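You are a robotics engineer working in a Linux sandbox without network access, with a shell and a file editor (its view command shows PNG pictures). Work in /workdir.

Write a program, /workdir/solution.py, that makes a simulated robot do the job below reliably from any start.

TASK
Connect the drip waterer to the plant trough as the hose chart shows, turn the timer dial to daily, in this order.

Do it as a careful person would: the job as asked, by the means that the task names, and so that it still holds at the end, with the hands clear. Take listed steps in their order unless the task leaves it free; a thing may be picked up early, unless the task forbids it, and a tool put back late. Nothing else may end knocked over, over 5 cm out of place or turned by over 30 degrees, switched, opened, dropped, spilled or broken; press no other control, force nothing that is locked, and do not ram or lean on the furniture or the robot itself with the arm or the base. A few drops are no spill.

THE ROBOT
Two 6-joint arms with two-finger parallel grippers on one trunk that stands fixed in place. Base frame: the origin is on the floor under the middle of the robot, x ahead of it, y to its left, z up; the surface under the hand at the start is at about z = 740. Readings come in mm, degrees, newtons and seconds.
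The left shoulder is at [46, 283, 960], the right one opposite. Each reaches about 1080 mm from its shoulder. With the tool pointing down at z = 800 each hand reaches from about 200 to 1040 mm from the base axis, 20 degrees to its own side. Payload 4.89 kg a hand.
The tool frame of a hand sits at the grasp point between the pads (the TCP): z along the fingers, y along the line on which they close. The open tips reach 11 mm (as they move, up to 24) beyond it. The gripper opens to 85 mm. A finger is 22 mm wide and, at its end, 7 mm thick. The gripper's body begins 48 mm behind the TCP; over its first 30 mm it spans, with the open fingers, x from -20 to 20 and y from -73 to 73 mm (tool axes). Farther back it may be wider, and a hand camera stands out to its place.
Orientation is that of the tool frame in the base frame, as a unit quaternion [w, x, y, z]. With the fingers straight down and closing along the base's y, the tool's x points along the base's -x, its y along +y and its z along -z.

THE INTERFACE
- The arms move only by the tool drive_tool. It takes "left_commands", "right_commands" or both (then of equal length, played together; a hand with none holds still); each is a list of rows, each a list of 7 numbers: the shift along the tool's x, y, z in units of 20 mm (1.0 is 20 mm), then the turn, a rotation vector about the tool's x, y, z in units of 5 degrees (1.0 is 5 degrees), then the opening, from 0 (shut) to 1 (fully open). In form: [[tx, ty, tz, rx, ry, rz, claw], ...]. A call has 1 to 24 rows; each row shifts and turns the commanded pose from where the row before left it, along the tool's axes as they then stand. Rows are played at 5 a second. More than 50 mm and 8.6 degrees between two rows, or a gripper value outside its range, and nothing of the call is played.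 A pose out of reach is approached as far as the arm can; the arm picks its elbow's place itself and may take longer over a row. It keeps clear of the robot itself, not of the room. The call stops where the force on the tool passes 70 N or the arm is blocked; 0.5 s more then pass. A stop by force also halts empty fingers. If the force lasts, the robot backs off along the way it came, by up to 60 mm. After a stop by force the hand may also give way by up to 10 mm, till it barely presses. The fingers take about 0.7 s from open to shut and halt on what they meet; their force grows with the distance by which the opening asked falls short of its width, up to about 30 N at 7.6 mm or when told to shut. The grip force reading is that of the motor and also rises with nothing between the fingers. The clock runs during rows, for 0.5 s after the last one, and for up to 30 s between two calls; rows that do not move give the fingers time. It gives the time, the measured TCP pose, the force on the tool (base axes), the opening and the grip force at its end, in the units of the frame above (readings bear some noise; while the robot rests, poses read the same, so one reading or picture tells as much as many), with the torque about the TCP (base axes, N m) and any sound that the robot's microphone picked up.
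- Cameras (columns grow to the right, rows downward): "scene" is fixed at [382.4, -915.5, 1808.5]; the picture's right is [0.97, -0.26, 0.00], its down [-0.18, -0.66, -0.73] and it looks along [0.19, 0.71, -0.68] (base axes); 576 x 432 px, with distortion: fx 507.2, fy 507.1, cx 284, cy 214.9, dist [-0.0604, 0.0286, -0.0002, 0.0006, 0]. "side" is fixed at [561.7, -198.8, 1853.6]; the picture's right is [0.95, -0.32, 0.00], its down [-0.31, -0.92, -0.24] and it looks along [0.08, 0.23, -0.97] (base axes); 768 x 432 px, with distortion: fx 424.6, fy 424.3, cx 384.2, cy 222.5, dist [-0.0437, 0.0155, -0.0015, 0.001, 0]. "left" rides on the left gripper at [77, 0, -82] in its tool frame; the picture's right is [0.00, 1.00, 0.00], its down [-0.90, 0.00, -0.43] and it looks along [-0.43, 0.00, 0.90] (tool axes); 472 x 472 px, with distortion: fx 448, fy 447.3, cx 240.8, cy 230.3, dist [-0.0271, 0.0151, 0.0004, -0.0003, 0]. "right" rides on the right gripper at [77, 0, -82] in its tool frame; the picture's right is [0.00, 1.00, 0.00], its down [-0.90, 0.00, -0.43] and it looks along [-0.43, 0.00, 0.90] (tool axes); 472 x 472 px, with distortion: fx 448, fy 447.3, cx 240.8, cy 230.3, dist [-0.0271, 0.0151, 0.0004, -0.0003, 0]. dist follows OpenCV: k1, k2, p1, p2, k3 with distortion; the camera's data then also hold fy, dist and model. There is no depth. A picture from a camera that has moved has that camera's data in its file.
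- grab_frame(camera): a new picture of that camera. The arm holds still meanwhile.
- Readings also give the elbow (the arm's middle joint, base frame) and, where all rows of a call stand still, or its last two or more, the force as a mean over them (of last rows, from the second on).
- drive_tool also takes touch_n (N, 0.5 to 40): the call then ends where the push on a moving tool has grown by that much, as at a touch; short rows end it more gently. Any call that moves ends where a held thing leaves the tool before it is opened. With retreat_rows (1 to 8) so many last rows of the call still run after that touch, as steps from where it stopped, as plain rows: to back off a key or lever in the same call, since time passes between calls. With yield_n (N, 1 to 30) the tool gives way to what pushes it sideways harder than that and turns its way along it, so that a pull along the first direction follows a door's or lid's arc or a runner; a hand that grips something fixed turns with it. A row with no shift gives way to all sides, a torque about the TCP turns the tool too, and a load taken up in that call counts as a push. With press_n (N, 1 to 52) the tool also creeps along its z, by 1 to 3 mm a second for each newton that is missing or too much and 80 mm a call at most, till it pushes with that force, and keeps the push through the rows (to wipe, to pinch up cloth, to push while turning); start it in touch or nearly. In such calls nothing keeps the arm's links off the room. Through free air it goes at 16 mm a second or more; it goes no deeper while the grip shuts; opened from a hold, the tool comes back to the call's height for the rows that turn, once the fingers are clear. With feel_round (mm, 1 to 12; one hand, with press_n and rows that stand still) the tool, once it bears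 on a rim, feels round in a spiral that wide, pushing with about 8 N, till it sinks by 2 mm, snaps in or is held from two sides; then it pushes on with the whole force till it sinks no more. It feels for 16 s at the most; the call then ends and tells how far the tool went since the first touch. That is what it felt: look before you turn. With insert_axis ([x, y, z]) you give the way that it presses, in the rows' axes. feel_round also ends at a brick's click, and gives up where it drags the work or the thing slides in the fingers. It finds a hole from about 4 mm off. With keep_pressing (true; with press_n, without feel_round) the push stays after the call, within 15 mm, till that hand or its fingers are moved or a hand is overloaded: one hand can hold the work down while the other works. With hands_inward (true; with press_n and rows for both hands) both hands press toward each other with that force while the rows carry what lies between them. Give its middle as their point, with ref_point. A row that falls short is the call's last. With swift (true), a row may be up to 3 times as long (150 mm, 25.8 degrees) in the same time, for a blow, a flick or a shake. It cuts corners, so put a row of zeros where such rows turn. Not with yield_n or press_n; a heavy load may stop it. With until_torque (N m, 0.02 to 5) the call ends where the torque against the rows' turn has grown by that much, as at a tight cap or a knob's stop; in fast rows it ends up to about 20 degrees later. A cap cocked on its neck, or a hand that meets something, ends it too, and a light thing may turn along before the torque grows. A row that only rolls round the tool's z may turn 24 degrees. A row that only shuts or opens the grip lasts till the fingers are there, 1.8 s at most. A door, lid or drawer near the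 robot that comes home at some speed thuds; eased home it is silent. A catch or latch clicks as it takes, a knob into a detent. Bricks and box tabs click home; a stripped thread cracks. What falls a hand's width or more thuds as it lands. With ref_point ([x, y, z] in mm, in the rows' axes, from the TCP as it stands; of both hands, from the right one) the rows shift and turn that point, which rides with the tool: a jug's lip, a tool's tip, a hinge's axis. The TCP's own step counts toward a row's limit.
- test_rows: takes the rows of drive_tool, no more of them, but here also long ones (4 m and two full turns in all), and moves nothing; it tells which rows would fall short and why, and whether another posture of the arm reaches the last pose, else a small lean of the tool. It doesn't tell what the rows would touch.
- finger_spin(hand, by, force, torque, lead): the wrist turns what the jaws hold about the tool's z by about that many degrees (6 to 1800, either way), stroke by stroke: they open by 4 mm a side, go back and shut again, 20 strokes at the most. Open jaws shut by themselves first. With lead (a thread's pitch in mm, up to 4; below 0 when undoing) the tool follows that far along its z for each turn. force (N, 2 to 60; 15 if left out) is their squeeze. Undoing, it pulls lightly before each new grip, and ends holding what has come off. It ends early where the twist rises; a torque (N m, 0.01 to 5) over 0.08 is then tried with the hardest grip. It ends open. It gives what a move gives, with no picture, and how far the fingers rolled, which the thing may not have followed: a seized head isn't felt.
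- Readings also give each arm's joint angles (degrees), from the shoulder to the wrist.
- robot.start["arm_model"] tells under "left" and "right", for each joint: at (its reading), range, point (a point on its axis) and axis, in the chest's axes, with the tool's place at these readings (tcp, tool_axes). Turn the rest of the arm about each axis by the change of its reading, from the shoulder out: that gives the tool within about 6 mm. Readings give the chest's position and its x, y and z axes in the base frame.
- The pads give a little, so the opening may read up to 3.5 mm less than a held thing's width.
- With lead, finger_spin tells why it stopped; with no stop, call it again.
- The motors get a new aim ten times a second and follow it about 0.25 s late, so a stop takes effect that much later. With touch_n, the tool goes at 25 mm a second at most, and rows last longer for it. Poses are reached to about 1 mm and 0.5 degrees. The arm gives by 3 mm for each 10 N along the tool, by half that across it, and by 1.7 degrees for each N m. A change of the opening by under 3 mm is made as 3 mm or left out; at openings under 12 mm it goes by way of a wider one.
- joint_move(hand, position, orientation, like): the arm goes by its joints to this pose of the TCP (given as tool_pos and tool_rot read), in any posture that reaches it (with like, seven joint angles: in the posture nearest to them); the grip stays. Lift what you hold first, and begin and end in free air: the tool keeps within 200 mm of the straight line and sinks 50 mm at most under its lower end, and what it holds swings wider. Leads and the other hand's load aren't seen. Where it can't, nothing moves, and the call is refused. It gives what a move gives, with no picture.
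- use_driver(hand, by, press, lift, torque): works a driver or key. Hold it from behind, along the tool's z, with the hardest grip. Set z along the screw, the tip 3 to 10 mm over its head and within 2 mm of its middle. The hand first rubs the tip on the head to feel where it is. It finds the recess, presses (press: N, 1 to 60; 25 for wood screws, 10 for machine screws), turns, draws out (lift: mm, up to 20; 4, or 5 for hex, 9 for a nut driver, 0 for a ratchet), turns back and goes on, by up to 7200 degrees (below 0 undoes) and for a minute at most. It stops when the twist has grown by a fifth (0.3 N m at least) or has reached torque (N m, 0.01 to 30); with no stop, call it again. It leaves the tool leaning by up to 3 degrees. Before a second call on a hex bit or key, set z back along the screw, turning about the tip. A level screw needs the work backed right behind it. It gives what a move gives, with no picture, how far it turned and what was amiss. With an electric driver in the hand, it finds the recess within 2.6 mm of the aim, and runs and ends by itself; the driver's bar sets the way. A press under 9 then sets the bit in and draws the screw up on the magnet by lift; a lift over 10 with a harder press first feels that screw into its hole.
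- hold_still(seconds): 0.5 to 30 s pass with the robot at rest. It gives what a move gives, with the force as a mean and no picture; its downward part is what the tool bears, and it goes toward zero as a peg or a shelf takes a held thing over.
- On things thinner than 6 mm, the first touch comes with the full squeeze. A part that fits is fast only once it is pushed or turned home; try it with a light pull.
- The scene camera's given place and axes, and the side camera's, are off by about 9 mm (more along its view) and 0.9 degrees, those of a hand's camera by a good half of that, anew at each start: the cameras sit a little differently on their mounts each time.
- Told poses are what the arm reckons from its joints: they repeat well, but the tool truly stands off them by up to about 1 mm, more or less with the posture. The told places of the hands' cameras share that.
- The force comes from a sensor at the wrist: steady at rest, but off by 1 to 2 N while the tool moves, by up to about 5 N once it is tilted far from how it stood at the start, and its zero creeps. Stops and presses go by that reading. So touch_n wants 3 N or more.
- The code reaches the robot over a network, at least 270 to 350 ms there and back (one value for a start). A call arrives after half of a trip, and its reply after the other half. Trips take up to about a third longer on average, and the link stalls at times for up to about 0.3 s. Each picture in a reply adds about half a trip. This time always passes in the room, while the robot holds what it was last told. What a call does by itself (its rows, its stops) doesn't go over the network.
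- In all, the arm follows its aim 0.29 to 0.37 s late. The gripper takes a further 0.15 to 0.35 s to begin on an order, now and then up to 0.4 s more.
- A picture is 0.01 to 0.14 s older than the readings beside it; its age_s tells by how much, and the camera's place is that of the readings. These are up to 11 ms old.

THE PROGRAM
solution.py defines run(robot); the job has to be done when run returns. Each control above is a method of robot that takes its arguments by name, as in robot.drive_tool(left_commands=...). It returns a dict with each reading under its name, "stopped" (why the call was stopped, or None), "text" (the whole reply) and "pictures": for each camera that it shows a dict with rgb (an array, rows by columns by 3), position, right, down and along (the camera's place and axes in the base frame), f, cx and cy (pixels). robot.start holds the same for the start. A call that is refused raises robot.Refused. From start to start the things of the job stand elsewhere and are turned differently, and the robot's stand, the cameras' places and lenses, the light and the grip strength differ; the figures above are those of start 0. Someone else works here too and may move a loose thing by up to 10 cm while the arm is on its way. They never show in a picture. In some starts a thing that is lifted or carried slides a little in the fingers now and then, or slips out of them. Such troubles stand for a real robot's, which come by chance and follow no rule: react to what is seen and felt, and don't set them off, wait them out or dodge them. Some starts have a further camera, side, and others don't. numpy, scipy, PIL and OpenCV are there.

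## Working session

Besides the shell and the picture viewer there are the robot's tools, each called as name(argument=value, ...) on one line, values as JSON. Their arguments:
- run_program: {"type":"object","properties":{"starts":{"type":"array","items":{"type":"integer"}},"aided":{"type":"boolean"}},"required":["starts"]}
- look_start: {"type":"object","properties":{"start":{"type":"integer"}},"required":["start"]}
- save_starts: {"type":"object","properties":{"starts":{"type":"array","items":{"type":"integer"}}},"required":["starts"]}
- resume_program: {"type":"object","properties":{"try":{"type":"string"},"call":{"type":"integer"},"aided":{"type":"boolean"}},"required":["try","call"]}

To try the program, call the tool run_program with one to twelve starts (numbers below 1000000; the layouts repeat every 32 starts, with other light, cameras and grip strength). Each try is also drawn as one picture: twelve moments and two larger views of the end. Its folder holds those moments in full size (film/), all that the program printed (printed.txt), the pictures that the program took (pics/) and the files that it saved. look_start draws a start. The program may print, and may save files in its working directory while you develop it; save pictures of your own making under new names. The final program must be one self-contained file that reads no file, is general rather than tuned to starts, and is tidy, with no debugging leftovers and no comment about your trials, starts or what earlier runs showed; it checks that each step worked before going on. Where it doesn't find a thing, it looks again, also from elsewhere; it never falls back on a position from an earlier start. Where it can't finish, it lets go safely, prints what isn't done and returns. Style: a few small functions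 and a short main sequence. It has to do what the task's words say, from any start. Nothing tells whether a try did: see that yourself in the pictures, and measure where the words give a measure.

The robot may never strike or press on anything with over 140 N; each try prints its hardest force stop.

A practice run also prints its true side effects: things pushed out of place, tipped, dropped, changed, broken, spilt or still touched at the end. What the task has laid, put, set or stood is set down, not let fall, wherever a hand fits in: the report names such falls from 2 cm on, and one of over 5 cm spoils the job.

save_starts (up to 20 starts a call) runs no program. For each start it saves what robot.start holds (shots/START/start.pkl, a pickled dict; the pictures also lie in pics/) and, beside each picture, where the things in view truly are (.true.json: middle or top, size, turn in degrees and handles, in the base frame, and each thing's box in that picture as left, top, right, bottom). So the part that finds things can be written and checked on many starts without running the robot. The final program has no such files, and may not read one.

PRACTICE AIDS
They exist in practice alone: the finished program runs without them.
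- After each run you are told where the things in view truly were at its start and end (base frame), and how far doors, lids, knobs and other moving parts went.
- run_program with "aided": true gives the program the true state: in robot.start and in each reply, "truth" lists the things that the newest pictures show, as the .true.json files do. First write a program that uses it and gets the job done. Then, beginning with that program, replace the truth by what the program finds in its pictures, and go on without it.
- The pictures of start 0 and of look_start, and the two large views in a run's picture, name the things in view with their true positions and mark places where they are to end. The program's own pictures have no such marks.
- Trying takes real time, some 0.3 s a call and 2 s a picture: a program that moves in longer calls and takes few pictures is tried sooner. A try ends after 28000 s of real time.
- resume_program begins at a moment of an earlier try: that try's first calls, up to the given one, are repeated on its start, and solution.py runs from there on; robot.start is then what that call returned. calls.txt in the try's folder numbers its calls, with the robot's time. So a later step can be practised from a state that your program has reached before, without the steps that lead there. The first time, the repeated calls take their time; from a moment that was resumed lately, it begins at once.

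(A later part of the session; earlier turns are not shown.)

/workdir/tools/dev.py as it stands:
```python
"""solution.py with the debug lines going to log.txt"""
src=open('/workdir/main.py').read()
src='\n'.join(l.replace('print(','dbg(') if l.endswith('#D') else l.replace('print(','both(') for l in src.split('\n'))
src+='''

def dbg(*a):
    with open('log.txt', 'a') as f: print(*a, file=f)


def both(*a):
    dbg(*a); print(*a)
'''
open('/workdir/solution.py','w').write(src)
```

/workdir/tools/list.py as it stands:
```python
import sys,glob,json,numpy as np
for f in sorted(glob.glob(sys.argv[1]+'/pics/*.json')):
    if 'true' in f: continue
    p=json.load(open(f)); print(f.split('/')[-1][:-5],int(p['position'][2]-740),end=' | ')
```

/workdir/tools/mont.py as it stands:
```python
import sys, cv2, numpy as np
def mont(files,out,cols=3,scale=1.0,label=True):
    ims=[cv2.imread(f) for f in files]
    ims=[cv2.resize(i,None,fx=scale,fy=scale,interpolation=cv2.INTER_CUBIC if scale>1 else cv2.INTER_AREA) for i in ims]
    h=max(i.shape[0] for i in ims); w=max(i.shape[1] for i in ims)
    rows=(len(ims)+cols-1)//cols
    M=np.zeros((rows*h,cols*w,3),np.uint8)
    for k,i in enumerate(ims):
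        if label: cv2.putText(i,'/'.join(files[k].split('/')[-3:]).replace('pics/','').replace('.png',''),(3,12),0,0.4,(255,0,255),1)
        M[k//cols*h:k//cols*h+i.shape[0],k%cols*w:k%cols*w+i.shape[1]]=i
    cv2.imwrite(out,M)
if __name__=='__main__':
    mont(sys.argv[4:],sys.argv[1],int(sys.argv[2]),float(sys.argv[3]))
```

run_program(starts=[4099,4100,4104,4108,4109,4123,4124,4125,4126,4127])

```text
start 4099: the program ran to its end; ended at 526 s after 234 calls; force stops 0; side effects: none; picture: runs/042_start4099/film.png
truly, at the start (base frame, mm): yellow hose middle [402.0, -383.0, 746.0]; yellow connector middle [318.0, -107.0, 748.0], turned 109.0 degrees; yellow connector middle [469.0, -664.0, 747.0], turned -4.0 degrees; red hose middle [333.0, -304.0, 744.0]; red connector middle [360.0, -17.0, 747.0], turned -13.0 degrees; red connector middle [314.0, -592.0, 747.0], turned -15.0 degrees; blue hose middle [406.0, -340.0, 744.0]; blue connector middle [419.0, -52.0, 747.0], turned -7.0 degrees; blue connector middle [394.0, -627.0, 747.0], turned -8.0 degrees; timer dial middle [533.0, -140.0, 879.0], turned to 0.0 degrees (shut 0.0, open 180.0); drip waterer middle [552.0, -160.0, 805.0], turned -74.0 degrees; kit box left lid wing middle [326.0, -1039.0, 741.0], turned to 0.0 degrees (shut 90.0, open 0.0); kit box lid flap middle [422.0, -940.0, 741.0], turned to 0.0 degrees (shut 90.0, open 0.0)
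truly, at the end (base frame, mm): yellow hose middle [409.0, -360.0, 762.0]; yellow connector middle [471.0, -119.0, 778.0], turned -110.0 degrees; yellow connector middle [530.0, -565.0, 778.0], turned 97.0 degrees; red hose middle [352.0, -297.0, 758.0]; red connector middle [488.0, -178.0, 778.0], turned -98.0 degrees; red connector middle [499.0, -378.0, 778.0], turned 39.0 degrees; blue hose middle [376.0, -393.0, 756.0]; blue connector middle [505.0, -238.0, 778.0], turned 169.0 degrees; blue connector middle [514.0, -471.0, 778.0], turned 87.0 degrees; timer dial middle [533.0, -140.0, 879.0], turned to 90.4 degrees (shut 0.0, open 180.0); drip waterer middle [552.0, -160.0, 805.0], turned -74.0 degrees; hose chart middle [786.0, -331.0, 873.0], turned -93.0 degrees; plant trough middle [580.0, -460.0, 815.0], turned -81.0 degrees
truly, parts that move: timer dial turns from 0 (shut) to 180 (open) degrees: 0 at the start, 0 to 90.4 on the way, 90.4 at the end; kit box left lid wing turns from 90 (shut) to 0 (open) degrees: 0 at the start, 0 to 0 on the way, 0 at the end; kit box lid flap turns from 90 (shut) to 0 (open) degrees: 0 at the start, 0 to 0 on the way, 0 at the end; kit box lid turns from 90 (shut) to 0 (open) degrees: 0 at the start, 0 to 0 on the way, 0 at the end; kit box right lid wing turns from 90 (shut) to 0 (open) degrees: 0 at the start, 0 to 0 on the way, 0 at the end
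Done: the three hoses are connected and the timer is at daily.

start 4100: the program ran to its end; ended at 495 s after 217 calls; force stops 0; side effects: none; picture: runs/042_start4100/film.png
truly, at the start (base frame, mm): yellow hose middle [468.0, -358.0, 745.0]; yellow connector middle [403.0, -77.0, 747.0], turned 4.0 degrees; yellow connector middle [553.0, -634.0, 748.0], turned 112.0 degrees; red hose middle [328.0, -334.0, 744.0]; red connector middle [346.0, -46.0, 747.0], turned -8.0 degrees; red connector middle [311.0, -622.0, 747.0], turned -11.0 degrees; blue hose middle [513.0, -432.0, 744.0]; blue connector middle [514.0, -142.0, 747.0], turned -11.0 degrees; blue connector middle [508.0, -720.0, 747.0], turned -21.0 degrees; timer dial middle [622.0, -182.0, 879.0], turned to 0.0 degrees (shut 0.0, open 180.0); drip waterer middle [636.0, -205.0, 805.0], turned -86.0 degrees
truly, at the end (base frame, mm): yellow hose middle [466.0, -370.0, 761.0]; yellow connector middle [565.0, -148.0, 778.0], turned 107.0 degrees; yellow connector middle [564.0, -591.0, 778.0], turned -10.0 degrees; red hose middle [431.0, -307.0, 759.0]; red connector middle [570.0, -210.0, 778.0], turned 137.0 degrees; red connector middle [581.0, -402.0, 778.0], turned 54.0 degrees; blue hose middle [434.0, -399.0, 756.0]; blue connector middle [575.0, -272.0, 778.0], turned -128.0 degrees; blue connector middle [573.0, -496.0, 778.0], turned 85.0 degrees; timer dial middle [622.0, -182.0, 879.0], turned to 89.3 degrees (shut 0.0, open 180.0); drip waterer middle [636.0, -205.0, 805.0], turned -86.0 degrees; plant trough middle [639.0, -502.0, 815.0], turned -95.0 degrees; hose chart middle [839.0, -471.0, 873.0], turned -92.0 degrees
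truly, parts that move: timer dial turns from 0 (shut) to 180 (open) degrees: 0 at the start, 0 to 89.3 on the way, 89.3 at the end; kit box lid flap turns from 90 (shut) to 0 (open) degrees: 0 at the start, 0 to 0 on the way, 0 at the end; kit box right lid wing turns from 90 (shut) to 0 (open) degrees: 0 at the start, 0 to 0 on the way, 0 at the end; kit box lid turns from 90 (shut) to 0 (open) degrees: 0 at the start, 0 to 0 on the way, 0 at the end
Done: the three hoses are connected and the timer is at daily.

start 4104: the program ran to its end; ended at 487 s after 221 calls; force stops 0; side effects: none; picture: runs/042_start4104/film.png
truly, at the start (base frame, mm): yellow hose middle [476.0, -296.0, 744.0]; yellow connector middle [516.0, -12.0, 747.0], turned -13.0 degrees; yellow connector middle [440.0, -582.0, 747.0], turned -10.0 degrees; red hose middle [345.0, -351.0, 744.0]; red connector middle [336.0, -63.0, 747.0], turned -3.0 degrees; red connector middle [354.0, -639.0, 747.0], turned -5.0 degrees; blue hose middle [495.0, -448.0, 746.0]; blue connector middle [442.0, -164.0, 748.0], turned 104.0 degrees; blue connector middle [527.0, -734.0, 747.0], turned -126.0 degrees; timer dial middle [611.0, -192.0, 879.0], turned to 0.0 degrees (shut 0.0, open 180.0); plant trough middle [575.0, -500.0, 815.0], turned -86.0 degrees
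truly, at the end (base frame, mm): yellow hose middle [423.0, -407.0, 759.0]; yellow connector middle [546.0, -185.0, 778.0], turned -127.0 degrees; yellow connector middle [516.0, -600.0, 778.0], turned -76.0 degrees; red hose middle [399.0, -330.0, 759.0]; red connector middle [576.0, -239.0, 778.0], turned -86.0 degrees; red connector middle [502.0, -410.0, 778.0], turned 84.0 degrees; blue hose middle [420.0, -417.0, 757.0]; blue connector middle [606.0, -293.0, 778.0], turned 119.0 degrees; blue connector middle [509.0, -505.0, 778.0], turned 95.0 degrees; timer dial middle [611.0, -192.0, 879.0], turned to 90.0 degrees (shut 0.0, open 180.0); drip waterer middle [634.0, -206.0, 805.0], turned -61.0 degrees; hose chart middle [846.0, -400.0, 873.0], turned -90.0 degrees; plant trough middle [575.0, -500.0, 815.0], turned -86.0 degrees
truly, parts that move: timer dial turns from 0 (shut) to 180 (open) degrees: 0 at the start, 0 to 90 on the way, 90 at the end; kit box lid flap turns from 90 (shut) to 0 (open) degrees: 0 at the start, 0 to 0 on the way, 0 at the end; kit box left lid wing turns from 90 (shut) to 0 (open) degrees: 0 at the start, 0 to 0 on the way, 0 at the end; kit box lid turns from 90 (shut) to 0 (open) degrees: 0 at the start, 0 to 0 on the way, 0 at the end; kit box right lid wing turns from 90 (shut) to 0 (open) degrees: 0 at the start, 0 to 0 on the way, 0 at the end; kit box back wall turns from 90 (shut) to 0 (open) degrees: -0 at the start, -0 to -0 on the way, -0 at the end
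Done: the three hoses are connected and the timer is at daily.

start 4108: the program ran to its end; ended at 516 s after 231 calls; force stops 0; side effects: none; picture: runs/042_start4108/film.png
truly, at the start (base frame, mm): yellow hose middle [395.0, -320.0, 744.0]; yellow connector middle [405.0, -37.0, 747.0], turned -18.0 degrees; yellow connector middle [477.0, -588.0, 748.0], turned 122.0 degrees; red hose middle [328.0, -417.0, 744.0]; red connector middle [337.0, -129.0, 747.0], turned -5.0 degrees; red connector middle [324.0, -706.0, 747.0], turned -5.0 degrees; blue hose middle [446.0, -391.0, 744.0]; blue connector middle [429.0, -103.0, 747.0], turned -4.0 degrees; blue connector middle [463.0, -679.0, 747.0], turned -8.0 degrees; timer dial middle [539.0, -186.0, 879.0], turned to 0.0 degrees (shut 0.0, open 180.0)
truly, at the end (base frame, mm): yellow hose middle [401.0, -387.0, 763.0]; yellow connector middle [482.0, -153.0, 778.0], turned -168.0 degrees; yellow connector middle [500.0, -608.0, 778.0], turned -78.0 degrees; red hose middle [348.0, -323.0, 759.0]; red connector middle [488.0, -215.0, 778.0], turned -159.0 degrees; red connector middle [493.0, -419.0, 778.0], turned 69.0 degrees; blue hose middle [356.0, -406.0, 755.0]; blue connector middle [493.0, -276.0, 778.0], turned -117.0 degrees; blue connector middle [497.0, -513.0, 778.0], turned 97.0 degrees; timer dial middle [539.0, -186.0, 879.0], turned to 89.4 degrees (shut 0.0, open 180.0); drip waterer middle [554.0, -209.0, 805.0], turned -85.0 degrees; plant trough middle [563.0, -511.0, 815.0], turned -88.0 degrees; hose chart middle [797.0, -470.0, 873.0], turned -91.0 degrees
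truly, parts that move: timer dial turns from 0 (shut) to 180 (open) degrees: 0 at the start, 0 to 89.4 on the way, 89.4 at the end; kit box lid flap turns from 90 (shut) to 0 (open) degrees: 0 at the start, 0 to 0 on the way, 0 at the end; kit box left lid wing turns from 90 (shut) to 0 (open) degrees: 0 at the start, 0 to 0 on the way, 0 at the end; kit box lid turns from 90 (shut) to 0 (open) degrees: 0 at the start, 0 to 0 on the way, 0 at the end; kit box right lid wing turns from 90 (shut) to 0 (open) degrees: 0 at the start, 0 to 0 on the way, 0 at the end
Done: the three hoses are connected and the timer is at daily.

start 4109: the program ran to its end; ended at 484 s after 220 calls; force stops 0; side effects: none; picture: runs/042_start4109/film.png
truly, at the start (base frame, mm): yellow hose middle [456.0, -602.0, 746.0]; yellow connector middle [405.0, -320.0, 747.0], turned -5.0 degrees; yellow connector middle [505.0, -884.0, 747.0], turned -171.0 degrees; red hose middle [357.0, -441.0, 744.0]; red connector middle [381.0, -153.0, 747.0], turned -9.0 degrees; red connector middle [334.0, -728.0, 747.0], turned -12.0 degrees; blue hose middle [476.0, -521.0, 745.0]; blue connector middle [446.0, -234.0, 747.0], turned -167.0 degrees; blue connector middle [521.0, -805.0, 748.0], turned 33.0 degrees; timer dial middle [561.0, -339.0, 879.0], turned to 0.0 degrees (shut 0.0, open 180.0)
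truly, at the end (base frame, mm): yellow hose middle [427.0, -519.0, 758.0]; yellow connector middle [511.0, -297.0, 778.0], turned 156.0 degrees; yellow connector middle [523.0, -743.0, 778.0], turned 69.0 degrees; red hose middle [378.0, -450.0, 759.0]; red connector middle [505.0, -358.0, 778.0], turned -113.0 degrees; red connector middle [536.0, -554.0, 778.0], turned 70.0 degrees; blue hose middle [377.0, -542.0, 756.0]; blue connector middle [500.0, -420.0, 778.0], turned 136.0 degrees; blue connector middle [530.0, -648.0, 778.0], turned -68.0 degrees; timer dial middle [561.0, -339.0, 879.0], turned to 90.0 degrees (shut 0.0, open 180.0); drip waterer middle [572.0, -364.0, 805.0], turned -95.0 degrees; plant trough middle [596.0, -653.0, 815.0], turned -94.0 degrees; hose chart middle [831.0, -622.0, 873.0], turned -91.0 degrees
truly, parts that move: timer dial turns from 0 (shut) to 180 (open) degrees: 0 at the start, 0 to 90 on the way, 90 at the end; kit box lid flap turns from 90 (shut) to 0 (open) degrees: 0 at the start, 0 to 0 on the way, 0 at the end; kit box left lid wing turns from 90 (shut) to 0 (open) degrees: 0 at the start, 0 to 0 on the way, 0 at the end; kit box lid turns from 90 (shut) to 0 (open) degrees: 0 at the start, 0 to 0 on the way, 0 at the end
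Done: the three hoses are connected and the timer is at daily.

start 4123: the program ran to its end; ended at 1609 s after 710 calls; force stops 0; side effects: drip red hose is still touched; picture: runs/042_start4123/film.png
truly, at the start (base frame, mm): yellow hose middle [667.0, -139.0, 745.0]; yellow connector middle [468.0, 67.0, 747.0], turned -139.0 degrees; yellow connector middle [882.0, -330.0, 747.0], turned 18.0 degrees; red hose middle [593.0, -100.0, 746.0]; red connector middle [367.0, 79.0, 748.0], turned -130.0 degrees; red connector middle [832.0, -262.0, 748.0], turned 111.0 degrees; blue hose middle [665.0, -72.0, 744.0]; blue connector middle [454.0, 124.0, 747.0], turned 37.0 degrees; blue connector middle [878.0, -268.0, 747.0], turned 35.0 degrees; timer dial middle [603.0, 210.0, 879.0], turned to 0.0 degrees (shut 0.0, open 180.0); drip waterer middle [630.0, 210.0, 805.0], turned -29.0 degrees
truly, at the end (base frame, mm): yellow hose middle [631.0, -22.0, 821.0]; yellow connector middle [544.0, 182.0, 780.0], turned 93.0 degrees; yellow connector middle [851.0, -133.0, 778.0], turned 132.0 degrees; red hose middle [510.0, 89.0, 838.0]; red connector middle [597.0, 152.0, 778.0], turned 147.0 degrees; red connector middle [468.0, 33.0, 953.0], turned -41.0 degrees; blue hose middle [651.0, -79.0, 771.0]; blue connector middle [652.0, 122.0, 778.0], turned -133.0 degrees; blue connector middle [790.0, -64.0, 779.0], turned -176.0 degrees; timer dial middle [603.0, 211.0, 879.0], turned to 0.0 degrees (shut 0.0, open 180.0); drip waterer middle [630.0, 210.0, 805.0], turned -29.0 degrees; plant trough middle [840.0, -19.0, 815.0], turned -48.0 degrees
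truly, parts that move: timer dial turns from 0 (shut) to 180 (open) degrees: 0 at the start, 0 to 0 on the way, 0 at the end; kit box lid flap turns from 90 (shut) to 0 (open) degrees: 0 at the start, 0 to 0 on the way, 0 at the end; kit box left lid wing turns from 90 (shut) to 0 (open) degrees: 0 at the start, 0 to 0 on the way, 0 at the end; kit box lid turns from 90 (shut) to 0 (open) degrees: 0 at the start, 0 to 0 on the way, 0 at the end; kit box right lid wing turns from 90 (shut) to 0 (open) degrees: 0 at the start, 0 to 0 on the way, 0 at the end; kit box back wall turns from 90 (shut) to 0 (open) degrees: -0 at the start, -0 to -0 on the way, -0 at the end
Trying again: the red hose does not lie free where it was seen.
Trying again: the red connector did not click into the trough.
Trying again: the red connector has slid too far in the fingers.
Trying again: the FERN port is not where it was seen.
Trying again: the red hose does not lie free where it was seen.
Trying again: the red hose does not lie free where it was seen.
Trying again: the red hose does not lie free where it was seen.
Trying again: the red connector does not lie free where it was seen.
Trying again: the red connector does not lie free where it was seen.
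Trying again: the red connector does not lie free where it was seen.
Trying again: the red connector does not lie free where it was seen.
Not done: the hoses are not connected and the timer is not set, as the work on the trough did not come off.

start 4124: the program ran to its end; ended at 549 s after 237 calls; force stops 0; side effects: none; picture: runs/042_start4124/film.png
truly, at the start (base frame, mm): yellow hose middle [738.0, -113.0, 744.0]; yellow connector middle [547.0, 101.0, 747.0], turned 38.0 degrees; yellow connector middle [901.0, -351.0, 747.0], turned 30.0 degrees; red hose middle [583.0, -177.0, 744.0]; red connector middle [367.0, 14.0, 747.0], turned 44.0 degrees; red connector middle [800.0, -367.0, 747.0], turned 41.0 degrees; blue hose middle [632.0, -47.0, 745.0]; blue connector middle [419.0, 148.0, 747.0], turned 29.0 degrees; blue connector middle [860.0, -222.0, 748.0], turned 105.0 degrees; timer dial middle [615.0, 193.0, 879.0], turned to 0.0 degrees (shut 0.0, open 180.0); drip waterer middle [642.0, 193.0, 805.0], turned -28.0 degrees
truly, at the end (base frame, mm): yellow hose middle [617.0, -79.0, 756.0]; yellow connector middle [557.0, 163.0, 778.0], turned -167.0 degrees; yellow connector middle [826.0, -164.0, 778.0], turned 29.0 degrees; red hose middle [555.0, -32.0, 759.0]; red connector middle [611.0, 134.0, 778.0], turned -104.0 degrees; red connector middle [715.0, -10.0, 778.0], turned 99.0 degrees; blue hose middle [616.0, -90.0, 758.0]; blue connector middle [666.0, 106.0, 778.0], turned 153.0 degrees; blue connector middle [770.0, -87.0, 778.0], turned 127.0 degrees; timer dial middle [615.0, 193.0, 879.0], turned to 90.3 degrees (shut 0.0, open 180.0); drip waterer middle [642.0, 193.0, 805.0], turned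 -28.0 degrees; hose chart middle [916.0, 209.0, 873.0], turned -45.0 degrees; plant trough middle [824.0, -48.0, 815.0], turned -54.0 degrees
truly, parts that move: timer dial turns from 0 (shut) to 180 (open) degrees: 0 at the start, 0 to 90.3 on the way, 90.3 at the end; kit box lid flap turns from 90 (shut) to 0 (open) degrees: 0 at the start, 0 to 0 on the way, 0 at the end; kit box left lid wing turns from 90 (shut) to 0 (open) degrees: 0 at the start, 0 to 0 on the way, 0 at the end; kit box lid turns from 90 (shut) to 0 (open) degrees: 0 at the start, 0 to 0 on the way, 0 at the end; kit box right lid wing turns from 90 (shut) to 0 (open) degrees: 0 at the start, 0 to 0 on the way, 0 at the end
Done: the three hoses are connected and the timer is at daily.

start 4125: the program ran to its end; ended at 701 s after 300 calls; force stops 0; side effects: none; picture: runs/042_start4125/film.png
truly, at the start (base frame, mm): yellow hose middle [284.0, -380.0, 745.0]; yellow connector middle [358.0, -102.0, 747.0], turned -17.0 degrees; yellow connector middle [248.0, -665.0, 747.0], turned -126.0 degrees; red hose middle [309.0, -344.0, 744.0]; red connector middle [276.0, -59.0, 747.0], turned -2.0 degrees; red connector middle [324.0, -631.0, 747.0], turned -10.0 degrees; blue hose middle [437.0, -394.0, 744.0]; blue connector middle [447.0, -105.0, 747.0], turned -8.0 degrees; blue connector middle [427.0, -682.0, 747.0], turned -11.0 degrees; timer dial middle [558.0, -133.0, 879.0], turned to 0.0 degrees (shut 0.0, open 180.0); drip waterer middle [581.0, -147.0, 805.0], turned -59.0 degrees
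truly, at the end (base frame, mm): yellow hose middle [363.0, -342.0, 762.0]; yellow connector middle [492.0, -128.0, 778.0], turned -83.0 degrees; yellow connector middle [458.0, -539.0, 778.0], turned 85.0 degrees; red hose middle [357.0, -271.0, 759.0]; red connector middle [524.0, -181.0, 778.0], turned -88.0 degrees; red connector middle [470.0, -349.0, 778.0], turned 41.0 degrees; blue hose middle [372.0, -352.0, 757.0]; blue connector middle [556.0, -234.0, 778.0], turned 122.0 degrees; blue connector middle [464.0, -444.0, 778.0], turned 87.0 degrees; timer dial middle [558.0, -133.0, 879.0], turned to 89.6 degrees (shut 0.0, open 180.0); drip waterer middle [581.0, -147.0, 805.0], turned -59.0 degrees; hose chart middle [796.0, -350.0, 873.0], turned -90.0 degrees; plant trough middle [530.0, -448.0, 815.0], turned -94.0 degrees
truly, parts that move: timer dial turns from 0 (shut) to 180 (open) degrees: 0 at the start, 0 to 89.6 on the way, 89.6 at the end; kit box lid flap turns from 90 (shut) to 0 (open) degrees: 0 at the start, 0 to 0 on the way, 0 at the end; kit box left lid wing turns from 90 (shut) to 0 (open) degrees: 0 at the start, 0 to 0 on the way, 0 at the end; kit box lid turns from 90 (shut) to 0 (open) degrees: 0 at the start, 0 to 0 on the way, 0 at the end; kit box right lid wing turns from 90 (shut) to 0 (open) degrees: 0 at the start, 0 to 0 on the way, 0 at the end; kit box back wall turns from 90 (shut) to 0 (open) degrees: -0 at the start, -0 to -0 on the way, -0 at the end
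Trying again: the fingers did not get down to the bench.
Done: the three hoses are connected and the timer is at daily.

start 4126: the program ran to its end; ended at 487 s after 208 calls; force stops 0; side effects: none; picture: runs/042_start4126/film.png
truly, at the start (base frame, mm): yellow hose middle [532.0, -9.0, 744.0]; yellow connector middle [330.0, 197.0, 747.0], turned 36.0 degrees; yellow connector middle [735.0, -215.0, 747.0], turned 35.0 degrees; red hose middle [680.0, -109.0, 744.0]; red connector middle [464.0, 82.0, 747.0], turned 42.0 degrees; red connector middle [896.0, -302.0, 747.0], turned 40.0 degrees; blue hose middle [696.0, 19.0, 744.0]; blue connector middle [509.0, 239.0, 747.0], turned 34.0 degrees; blue connector middle [884.0, -200.0, 747.0], turned 31.0 degrees; timer dial middle [648.0, 243.0, 879.0], turned to 0.0 degrees (shut 0.0, open 180.0); drip waterer middle [675.0, 240.0, 805.0], turned -34.0 degrees
truly, at the end (base frame, mm): yellow hose middle [683.0, -2.0, 760.0]; yellow connector middle [587.0, 220.0, 778.0], turned -78.0 degrees; yellow connector middle [911.0, -68.0, 778.0], turned 131.0 degrees; red hose middle [610.0, 20.0, 758.0]; red connector middle [638.0, 186.0, 778.0], turned 157.0 degrees; red connector middle [777.0, 67.0, 778.0], turned 121.0 degrees; blue hose middle [696.0, -46.0, 756.0]; blue connector middle [689.0, 151.0, 778.0], turned -101.0 degrees; blue connector middle [844.0, -1.0, 778.0], turned 147.0 degrees; timer dial middle [648.0, 243.0, 879.0], turned to 89.9 degrees (shut 0.0, open 180.0); drip waterer middle [675.0, 240.0, 805.0], turned -34.0 degrees; hose chart middle [921.0, 301.0, 873.0], turned -43.0 degrees; plant trough middle [891.0, 46.0, 815.0], turned -45.0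 degrees
truly, parts that move: timer dial turns from 0 (shut) to 180 (open) degrees: 0 at the start, 0 to 89.9 on the way, 89.9 at the end; kit box lid flap turns from 90 (shut) to 0 (open) degrees: 0 at the start, 0 to 0 on the way, 0 at the end; kit box left lid wing turns from 90 (shut) to 0 (open) degrees: 0 at the start, 0 to 0 on the way, 0 at the end; kit box lid turns from 90 (shut) to 0 (open) degrees: 0 at the start, 0 to 0 on the way, 0 at the end; kit box right lid wing turns from 90 (shut) to 0 (open) degrees: 0 at the start, 0 to 0 on the way, 0 at the end
Done: the three hoses are connected and the timer is at daily.

start 4127: the program ran to its end; ended at 502 s after 230 calls; force stops 0; side effects: none; picture: runs/042_start4127/film.png
truly, at the start (base frame, mm): yellow hose middle [567.0, 158.0, 745.0]; yellow connector middle [335.0, 327.0, 747.0], turned 50.0 degrees; yellow connector middle [823.0, 37.0, 748.0], turned 177.0 degrees; red hose middle [618.0, -47.0, 744.0]; red connector middle [385.0, 122.0, 747.0], turned 50.0 degrees; red connector middle [853.0, -215.0, 747.0], turned 47.0 degrees; blue hose middle [644.0, 82.0, 746.0]; blue connector middle [402.0, 239.0, 747.0], turned -123.0 degrees; blue connector middle [870.0, -94.0, 747.0], turned -116.0 degrees; timer dial middle [558.0, 282.0, 879.0], turned to 0.0 degrees (shut 0.0, open 180.0); drip waterer middle [585.0, 277.0, 805.0], turned -39.0 degrees; hose chart middle [883.0, 379.0, 873.0], turned -46.0 degrees
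truly, at the end (base frame, mm): yellow hose middle [612.0, 61.0, 761.0]; yellow connector middle [496.0, 264.0, 778.0], turned -73.0 degrees; yellow connector middle [852.0, 16.0, 778.0], turned -17.0 degrees; red hose middle [543.0, 73.0, 759.0]; red connector middle [544.0, 226.0, 778.0], turned -114.0 degrees; red connector middle [716.0, 148.0, 778.0], turned 135.0 degrees; blue hose middle [614.0, 16.0, 755.0]; blue connector middle [592.0, 187.0, 778.0], turned -125.0 degrees; blue connector middle [784.0, 82.0, 778.0], turned 99.0 degrees; timer dial middle [559.0, 282.0, 879.0], turned to 90.3 degrees (shut 0.0, open 180.0); drip waterer middle [586.0, 277.0, 805.0], turned -39.0 degrees; plant trough middle [831.0, 130.0, 815.0], turned -44.0 degrees; hose chart middle [883.0, 379.0, 873.0], turned -46.0 degrees
truly, parts that move: timer dial turns from 0 (shut) to 180 (open) degrees: 0 at the start, 0 to 90.3 on the way, 90.3 at the end; kit box lid flap turns from 90 (shut) to 0 (open) degrees: 0 at the start, 0 to 0 on the way, 0 at the end; kit box left lid wing turns from 90 (shut) to 0 (open) degrees: 0 at the start, 0 to 0 on the way, 0 at the end; kit box lid turns from 90 (shut) to 0 (open) degrees: 0 at the start, 0 to 0 on the way, 0 at the end; kit box right lid wing turns from 90 (shut) to 0 (open) degrees: 0 at the start, 0 to 0 on the way, 0 at the end
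Done: the three hoses are connected and the timer is at daily.
```

View /workdir/runs/042_start4123/film.png

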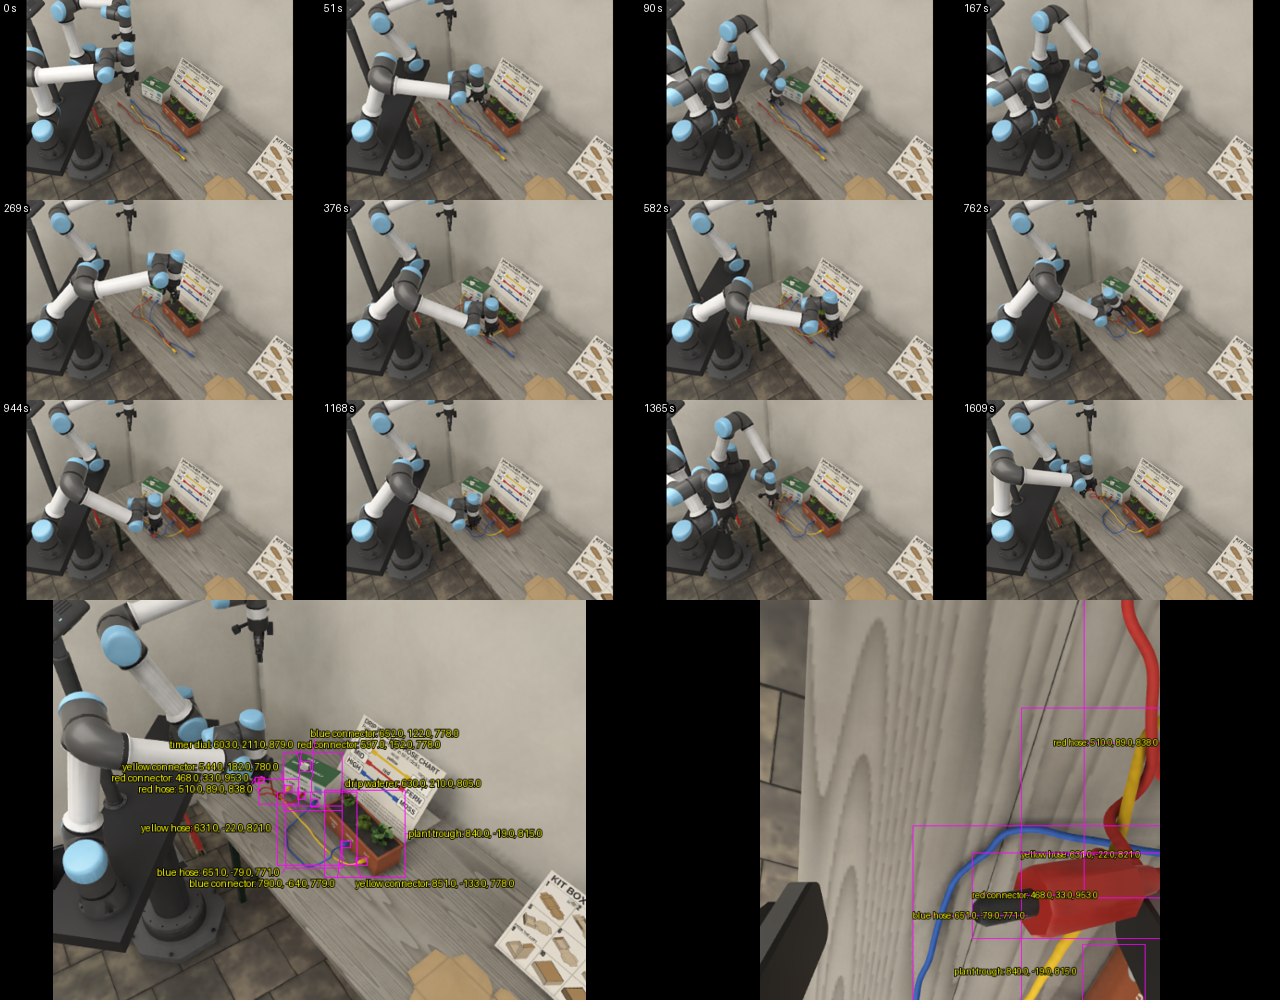

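```bash
cd /workdir; python3 tools/list.py runs/042_start4123; python3 tools/mont.py view/b.png 2 1 runs/041_start4112/pics/219_right.png runs/041_start4112/pics/237_left.png
```

```text
000_left 536 | 000_right 497 | 000_scene 1420 | 000_side 1110 | 005_left 459 | 010_right 458 | 015_left 356 | 019_left 267 | 023_left 267 | 028_left 154 | 033_right 355 | 037_right 266 | 041_right 265 | 046_right 152 | 051_left 457 | 057_left 143 | 066_left 114 | 068_left 99 | 078_left 459 | 083_left 159 | 092_left 133 | 094_left 116 | 104_left 460 | 110_right 458 | 128_right 158 | 138_right 132 | 140_right 115 | 151_left 461 | 155_right 456 | 160_right 159 | 168_right 132 | 170_right 116 | 179_right 459 | 183_right 458 | 188_right 179 | 202_right 459 | 205_right 458 | 210_right 179 | 223_right 458 | 226_right 458 | 231_right 178 | 244_right 459 | 247_right 458 | 251_right 180 | 264_right 457 | 268_right 458 | 272_right 179 | 285_right 457 | 288_right 458 | 292_right 180 | 305_right 458 | 308_right 458 | 313_right 159 | 322_right 132 | 324_right 115 | 332_right 458 | 335_right 458 | 340_right 179 | 345_right 458 | 348_right 458 | 353_right 180 | 367_right 458 | 371_right 159 | 380_right 132 | 382_right 101 | 387_right 102 | 393_right 100 | 398_right 95 | 403_right 105 | 417_right 458 | 421_right 180 | 434_right 457 | 438_right 158 | 446_right 132 | 448_right 132 | 458_right 458 | 463_right 178 | 475_right 459 | 479_right 179 | 492_right 459 | 496_right 179 | 509_right 459 | 513_right 179 | 525_right 458 | 529_right 158 | 537_right 132 | 539_right 95 | 541_right 95 | 543_right 95 | 553_right 458 | 557_right 180 | 570_right 458 | 573_right 459 | 576_right 457 | 580_right 180 | 585_right 458 | 588_right 458 | 592_right 459 | 596_right 179 | 608_right 457 | 611_right 458 | 614_right 458 | 618_right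 180 | 624_right 459 | 627_right 458 | 630_right 458 | 634_right 180 | 639_right 458 | 642_right 458 | 645_right 459 | 650_left 181 | 665_right 456 | 668_right 459 | 671_right 458 | 675_right 159 | 680_right 458 | 683_right 458 | 686_right 458 | 691_right 159 | 696_right 457 | 699_right 459 | 702_right 459 | 706_right 179 | 719_right 459 | 722_right 457 | 725_right 459 | 730_right 160 | 735_right 459 | 738_right 458 | 741_right 459 | 745_right 157 | 750_right 458 | 753_right 459 | 756_right 458 | 760_right 180 | 
```

View /workdir/view/b.png

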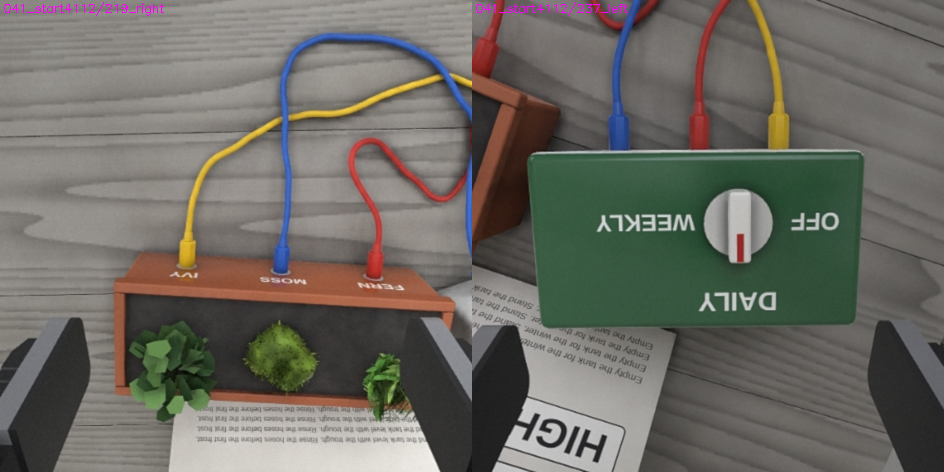

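```bash
cd /workdir && P=runs/042_start4123/pics; python3 tools/mont.py view/a.png 4 0.75 $P/179_right.png $P/202_right.png $P/223_right.png $P/244_right.png $P/264_right.png $P/285_right.png $P/305_right.png $P/332_right.png $P/345_right.png $P/367_right.png $P/371_right.png $P/380_right.png; P=runs/042_start4123/pics; python3 tools/mont.py view/b.png 4 0.75 $P/382_right.png $P/387_right.png $P/393_right.png $P/403_right.png $P/417_right.png $P/434_right.png $P/446_right.png $P/448_right.png $P/458_right.png $P/525_right.png $P/537_right.png $P/539_right.png
```

```text
(no output)
```

View /workdir/view/a.png

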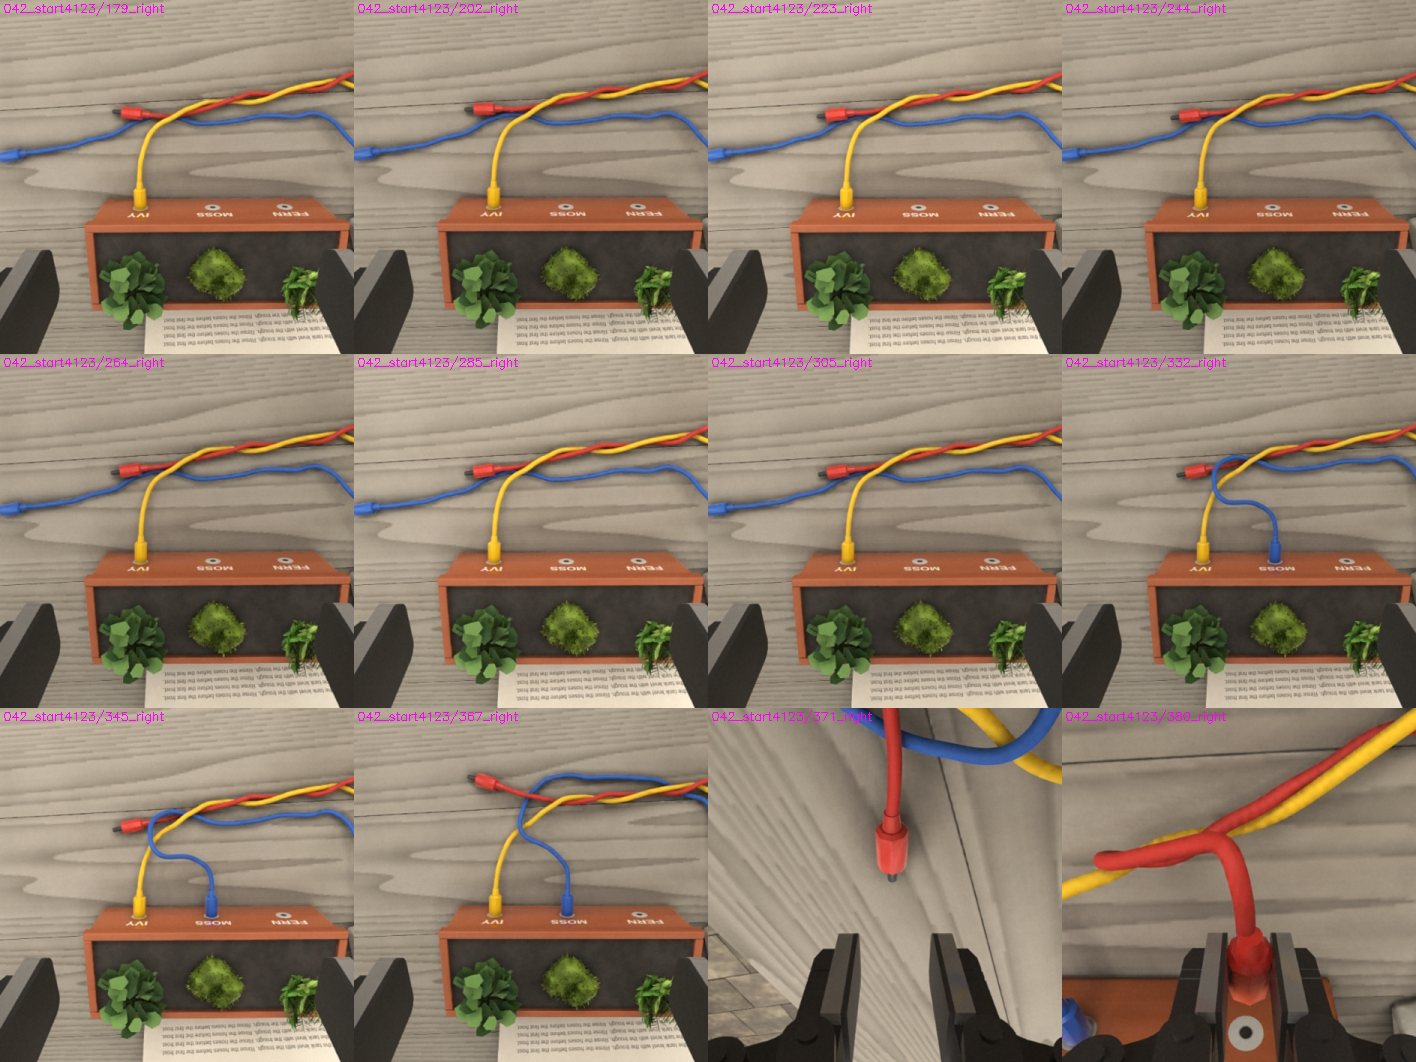

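View /workdir/view/b.png

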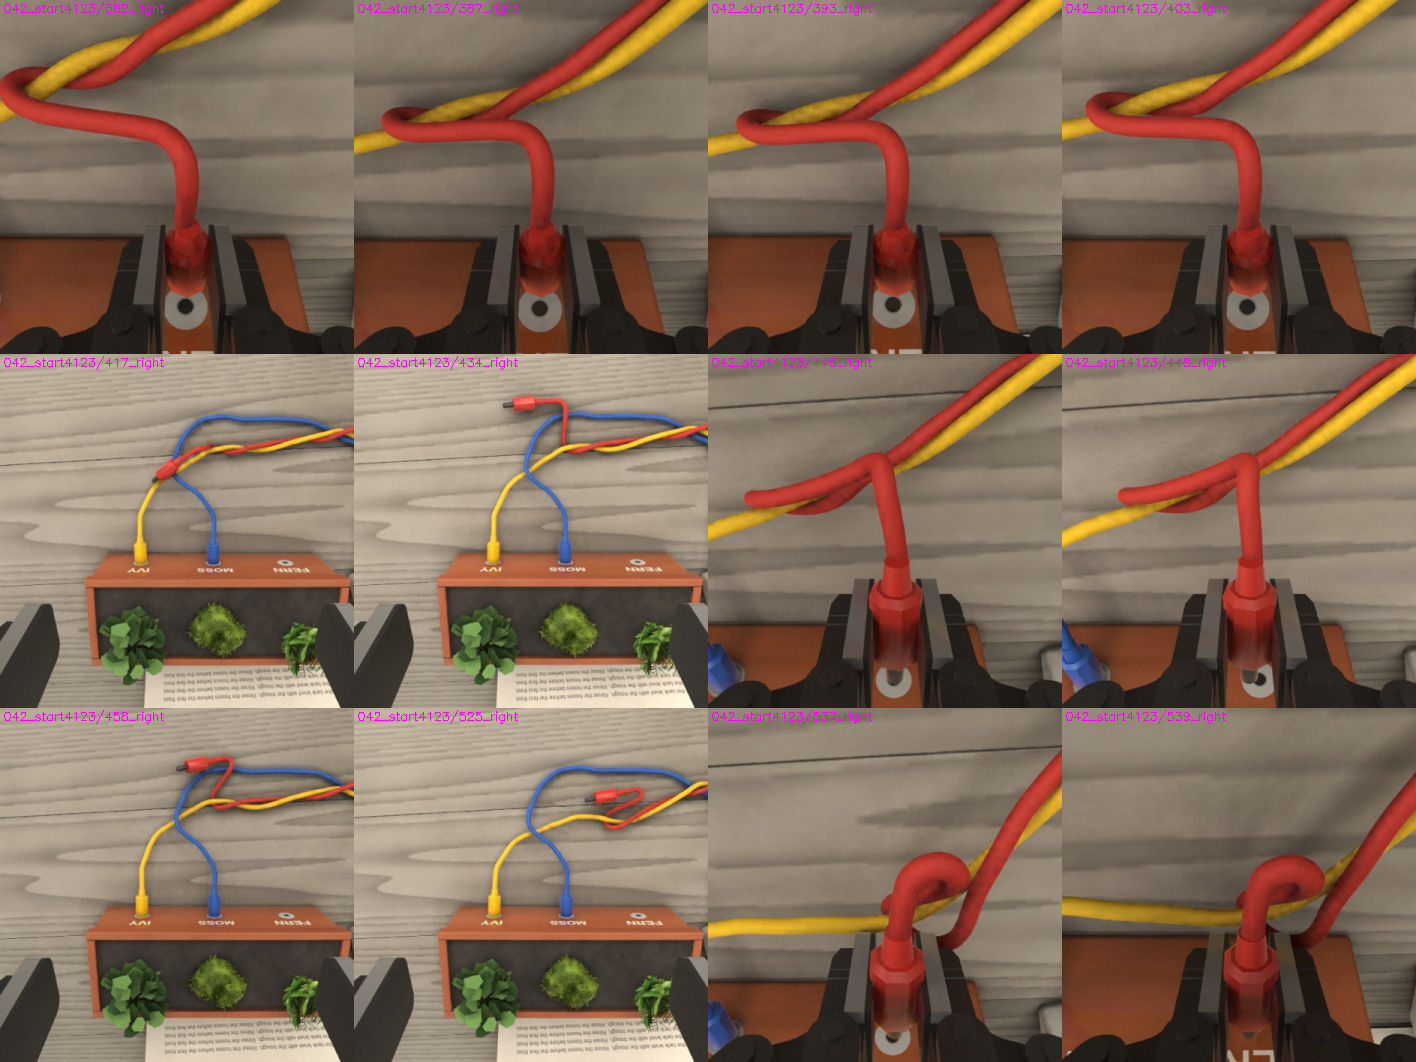

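```bash
cd /workdir && python3 tools/dev.py; ls -d runs/*start27 runs/*start59 runs/*start1051 runs/*start91 2>/dev/null; P=runs/042_start4123/pics; python3 tools/mont.py view/a.png 3 0.8 $P/051_left.png $P/155_right.png $P/438_right.png
```

```text
runs/023_start59
```

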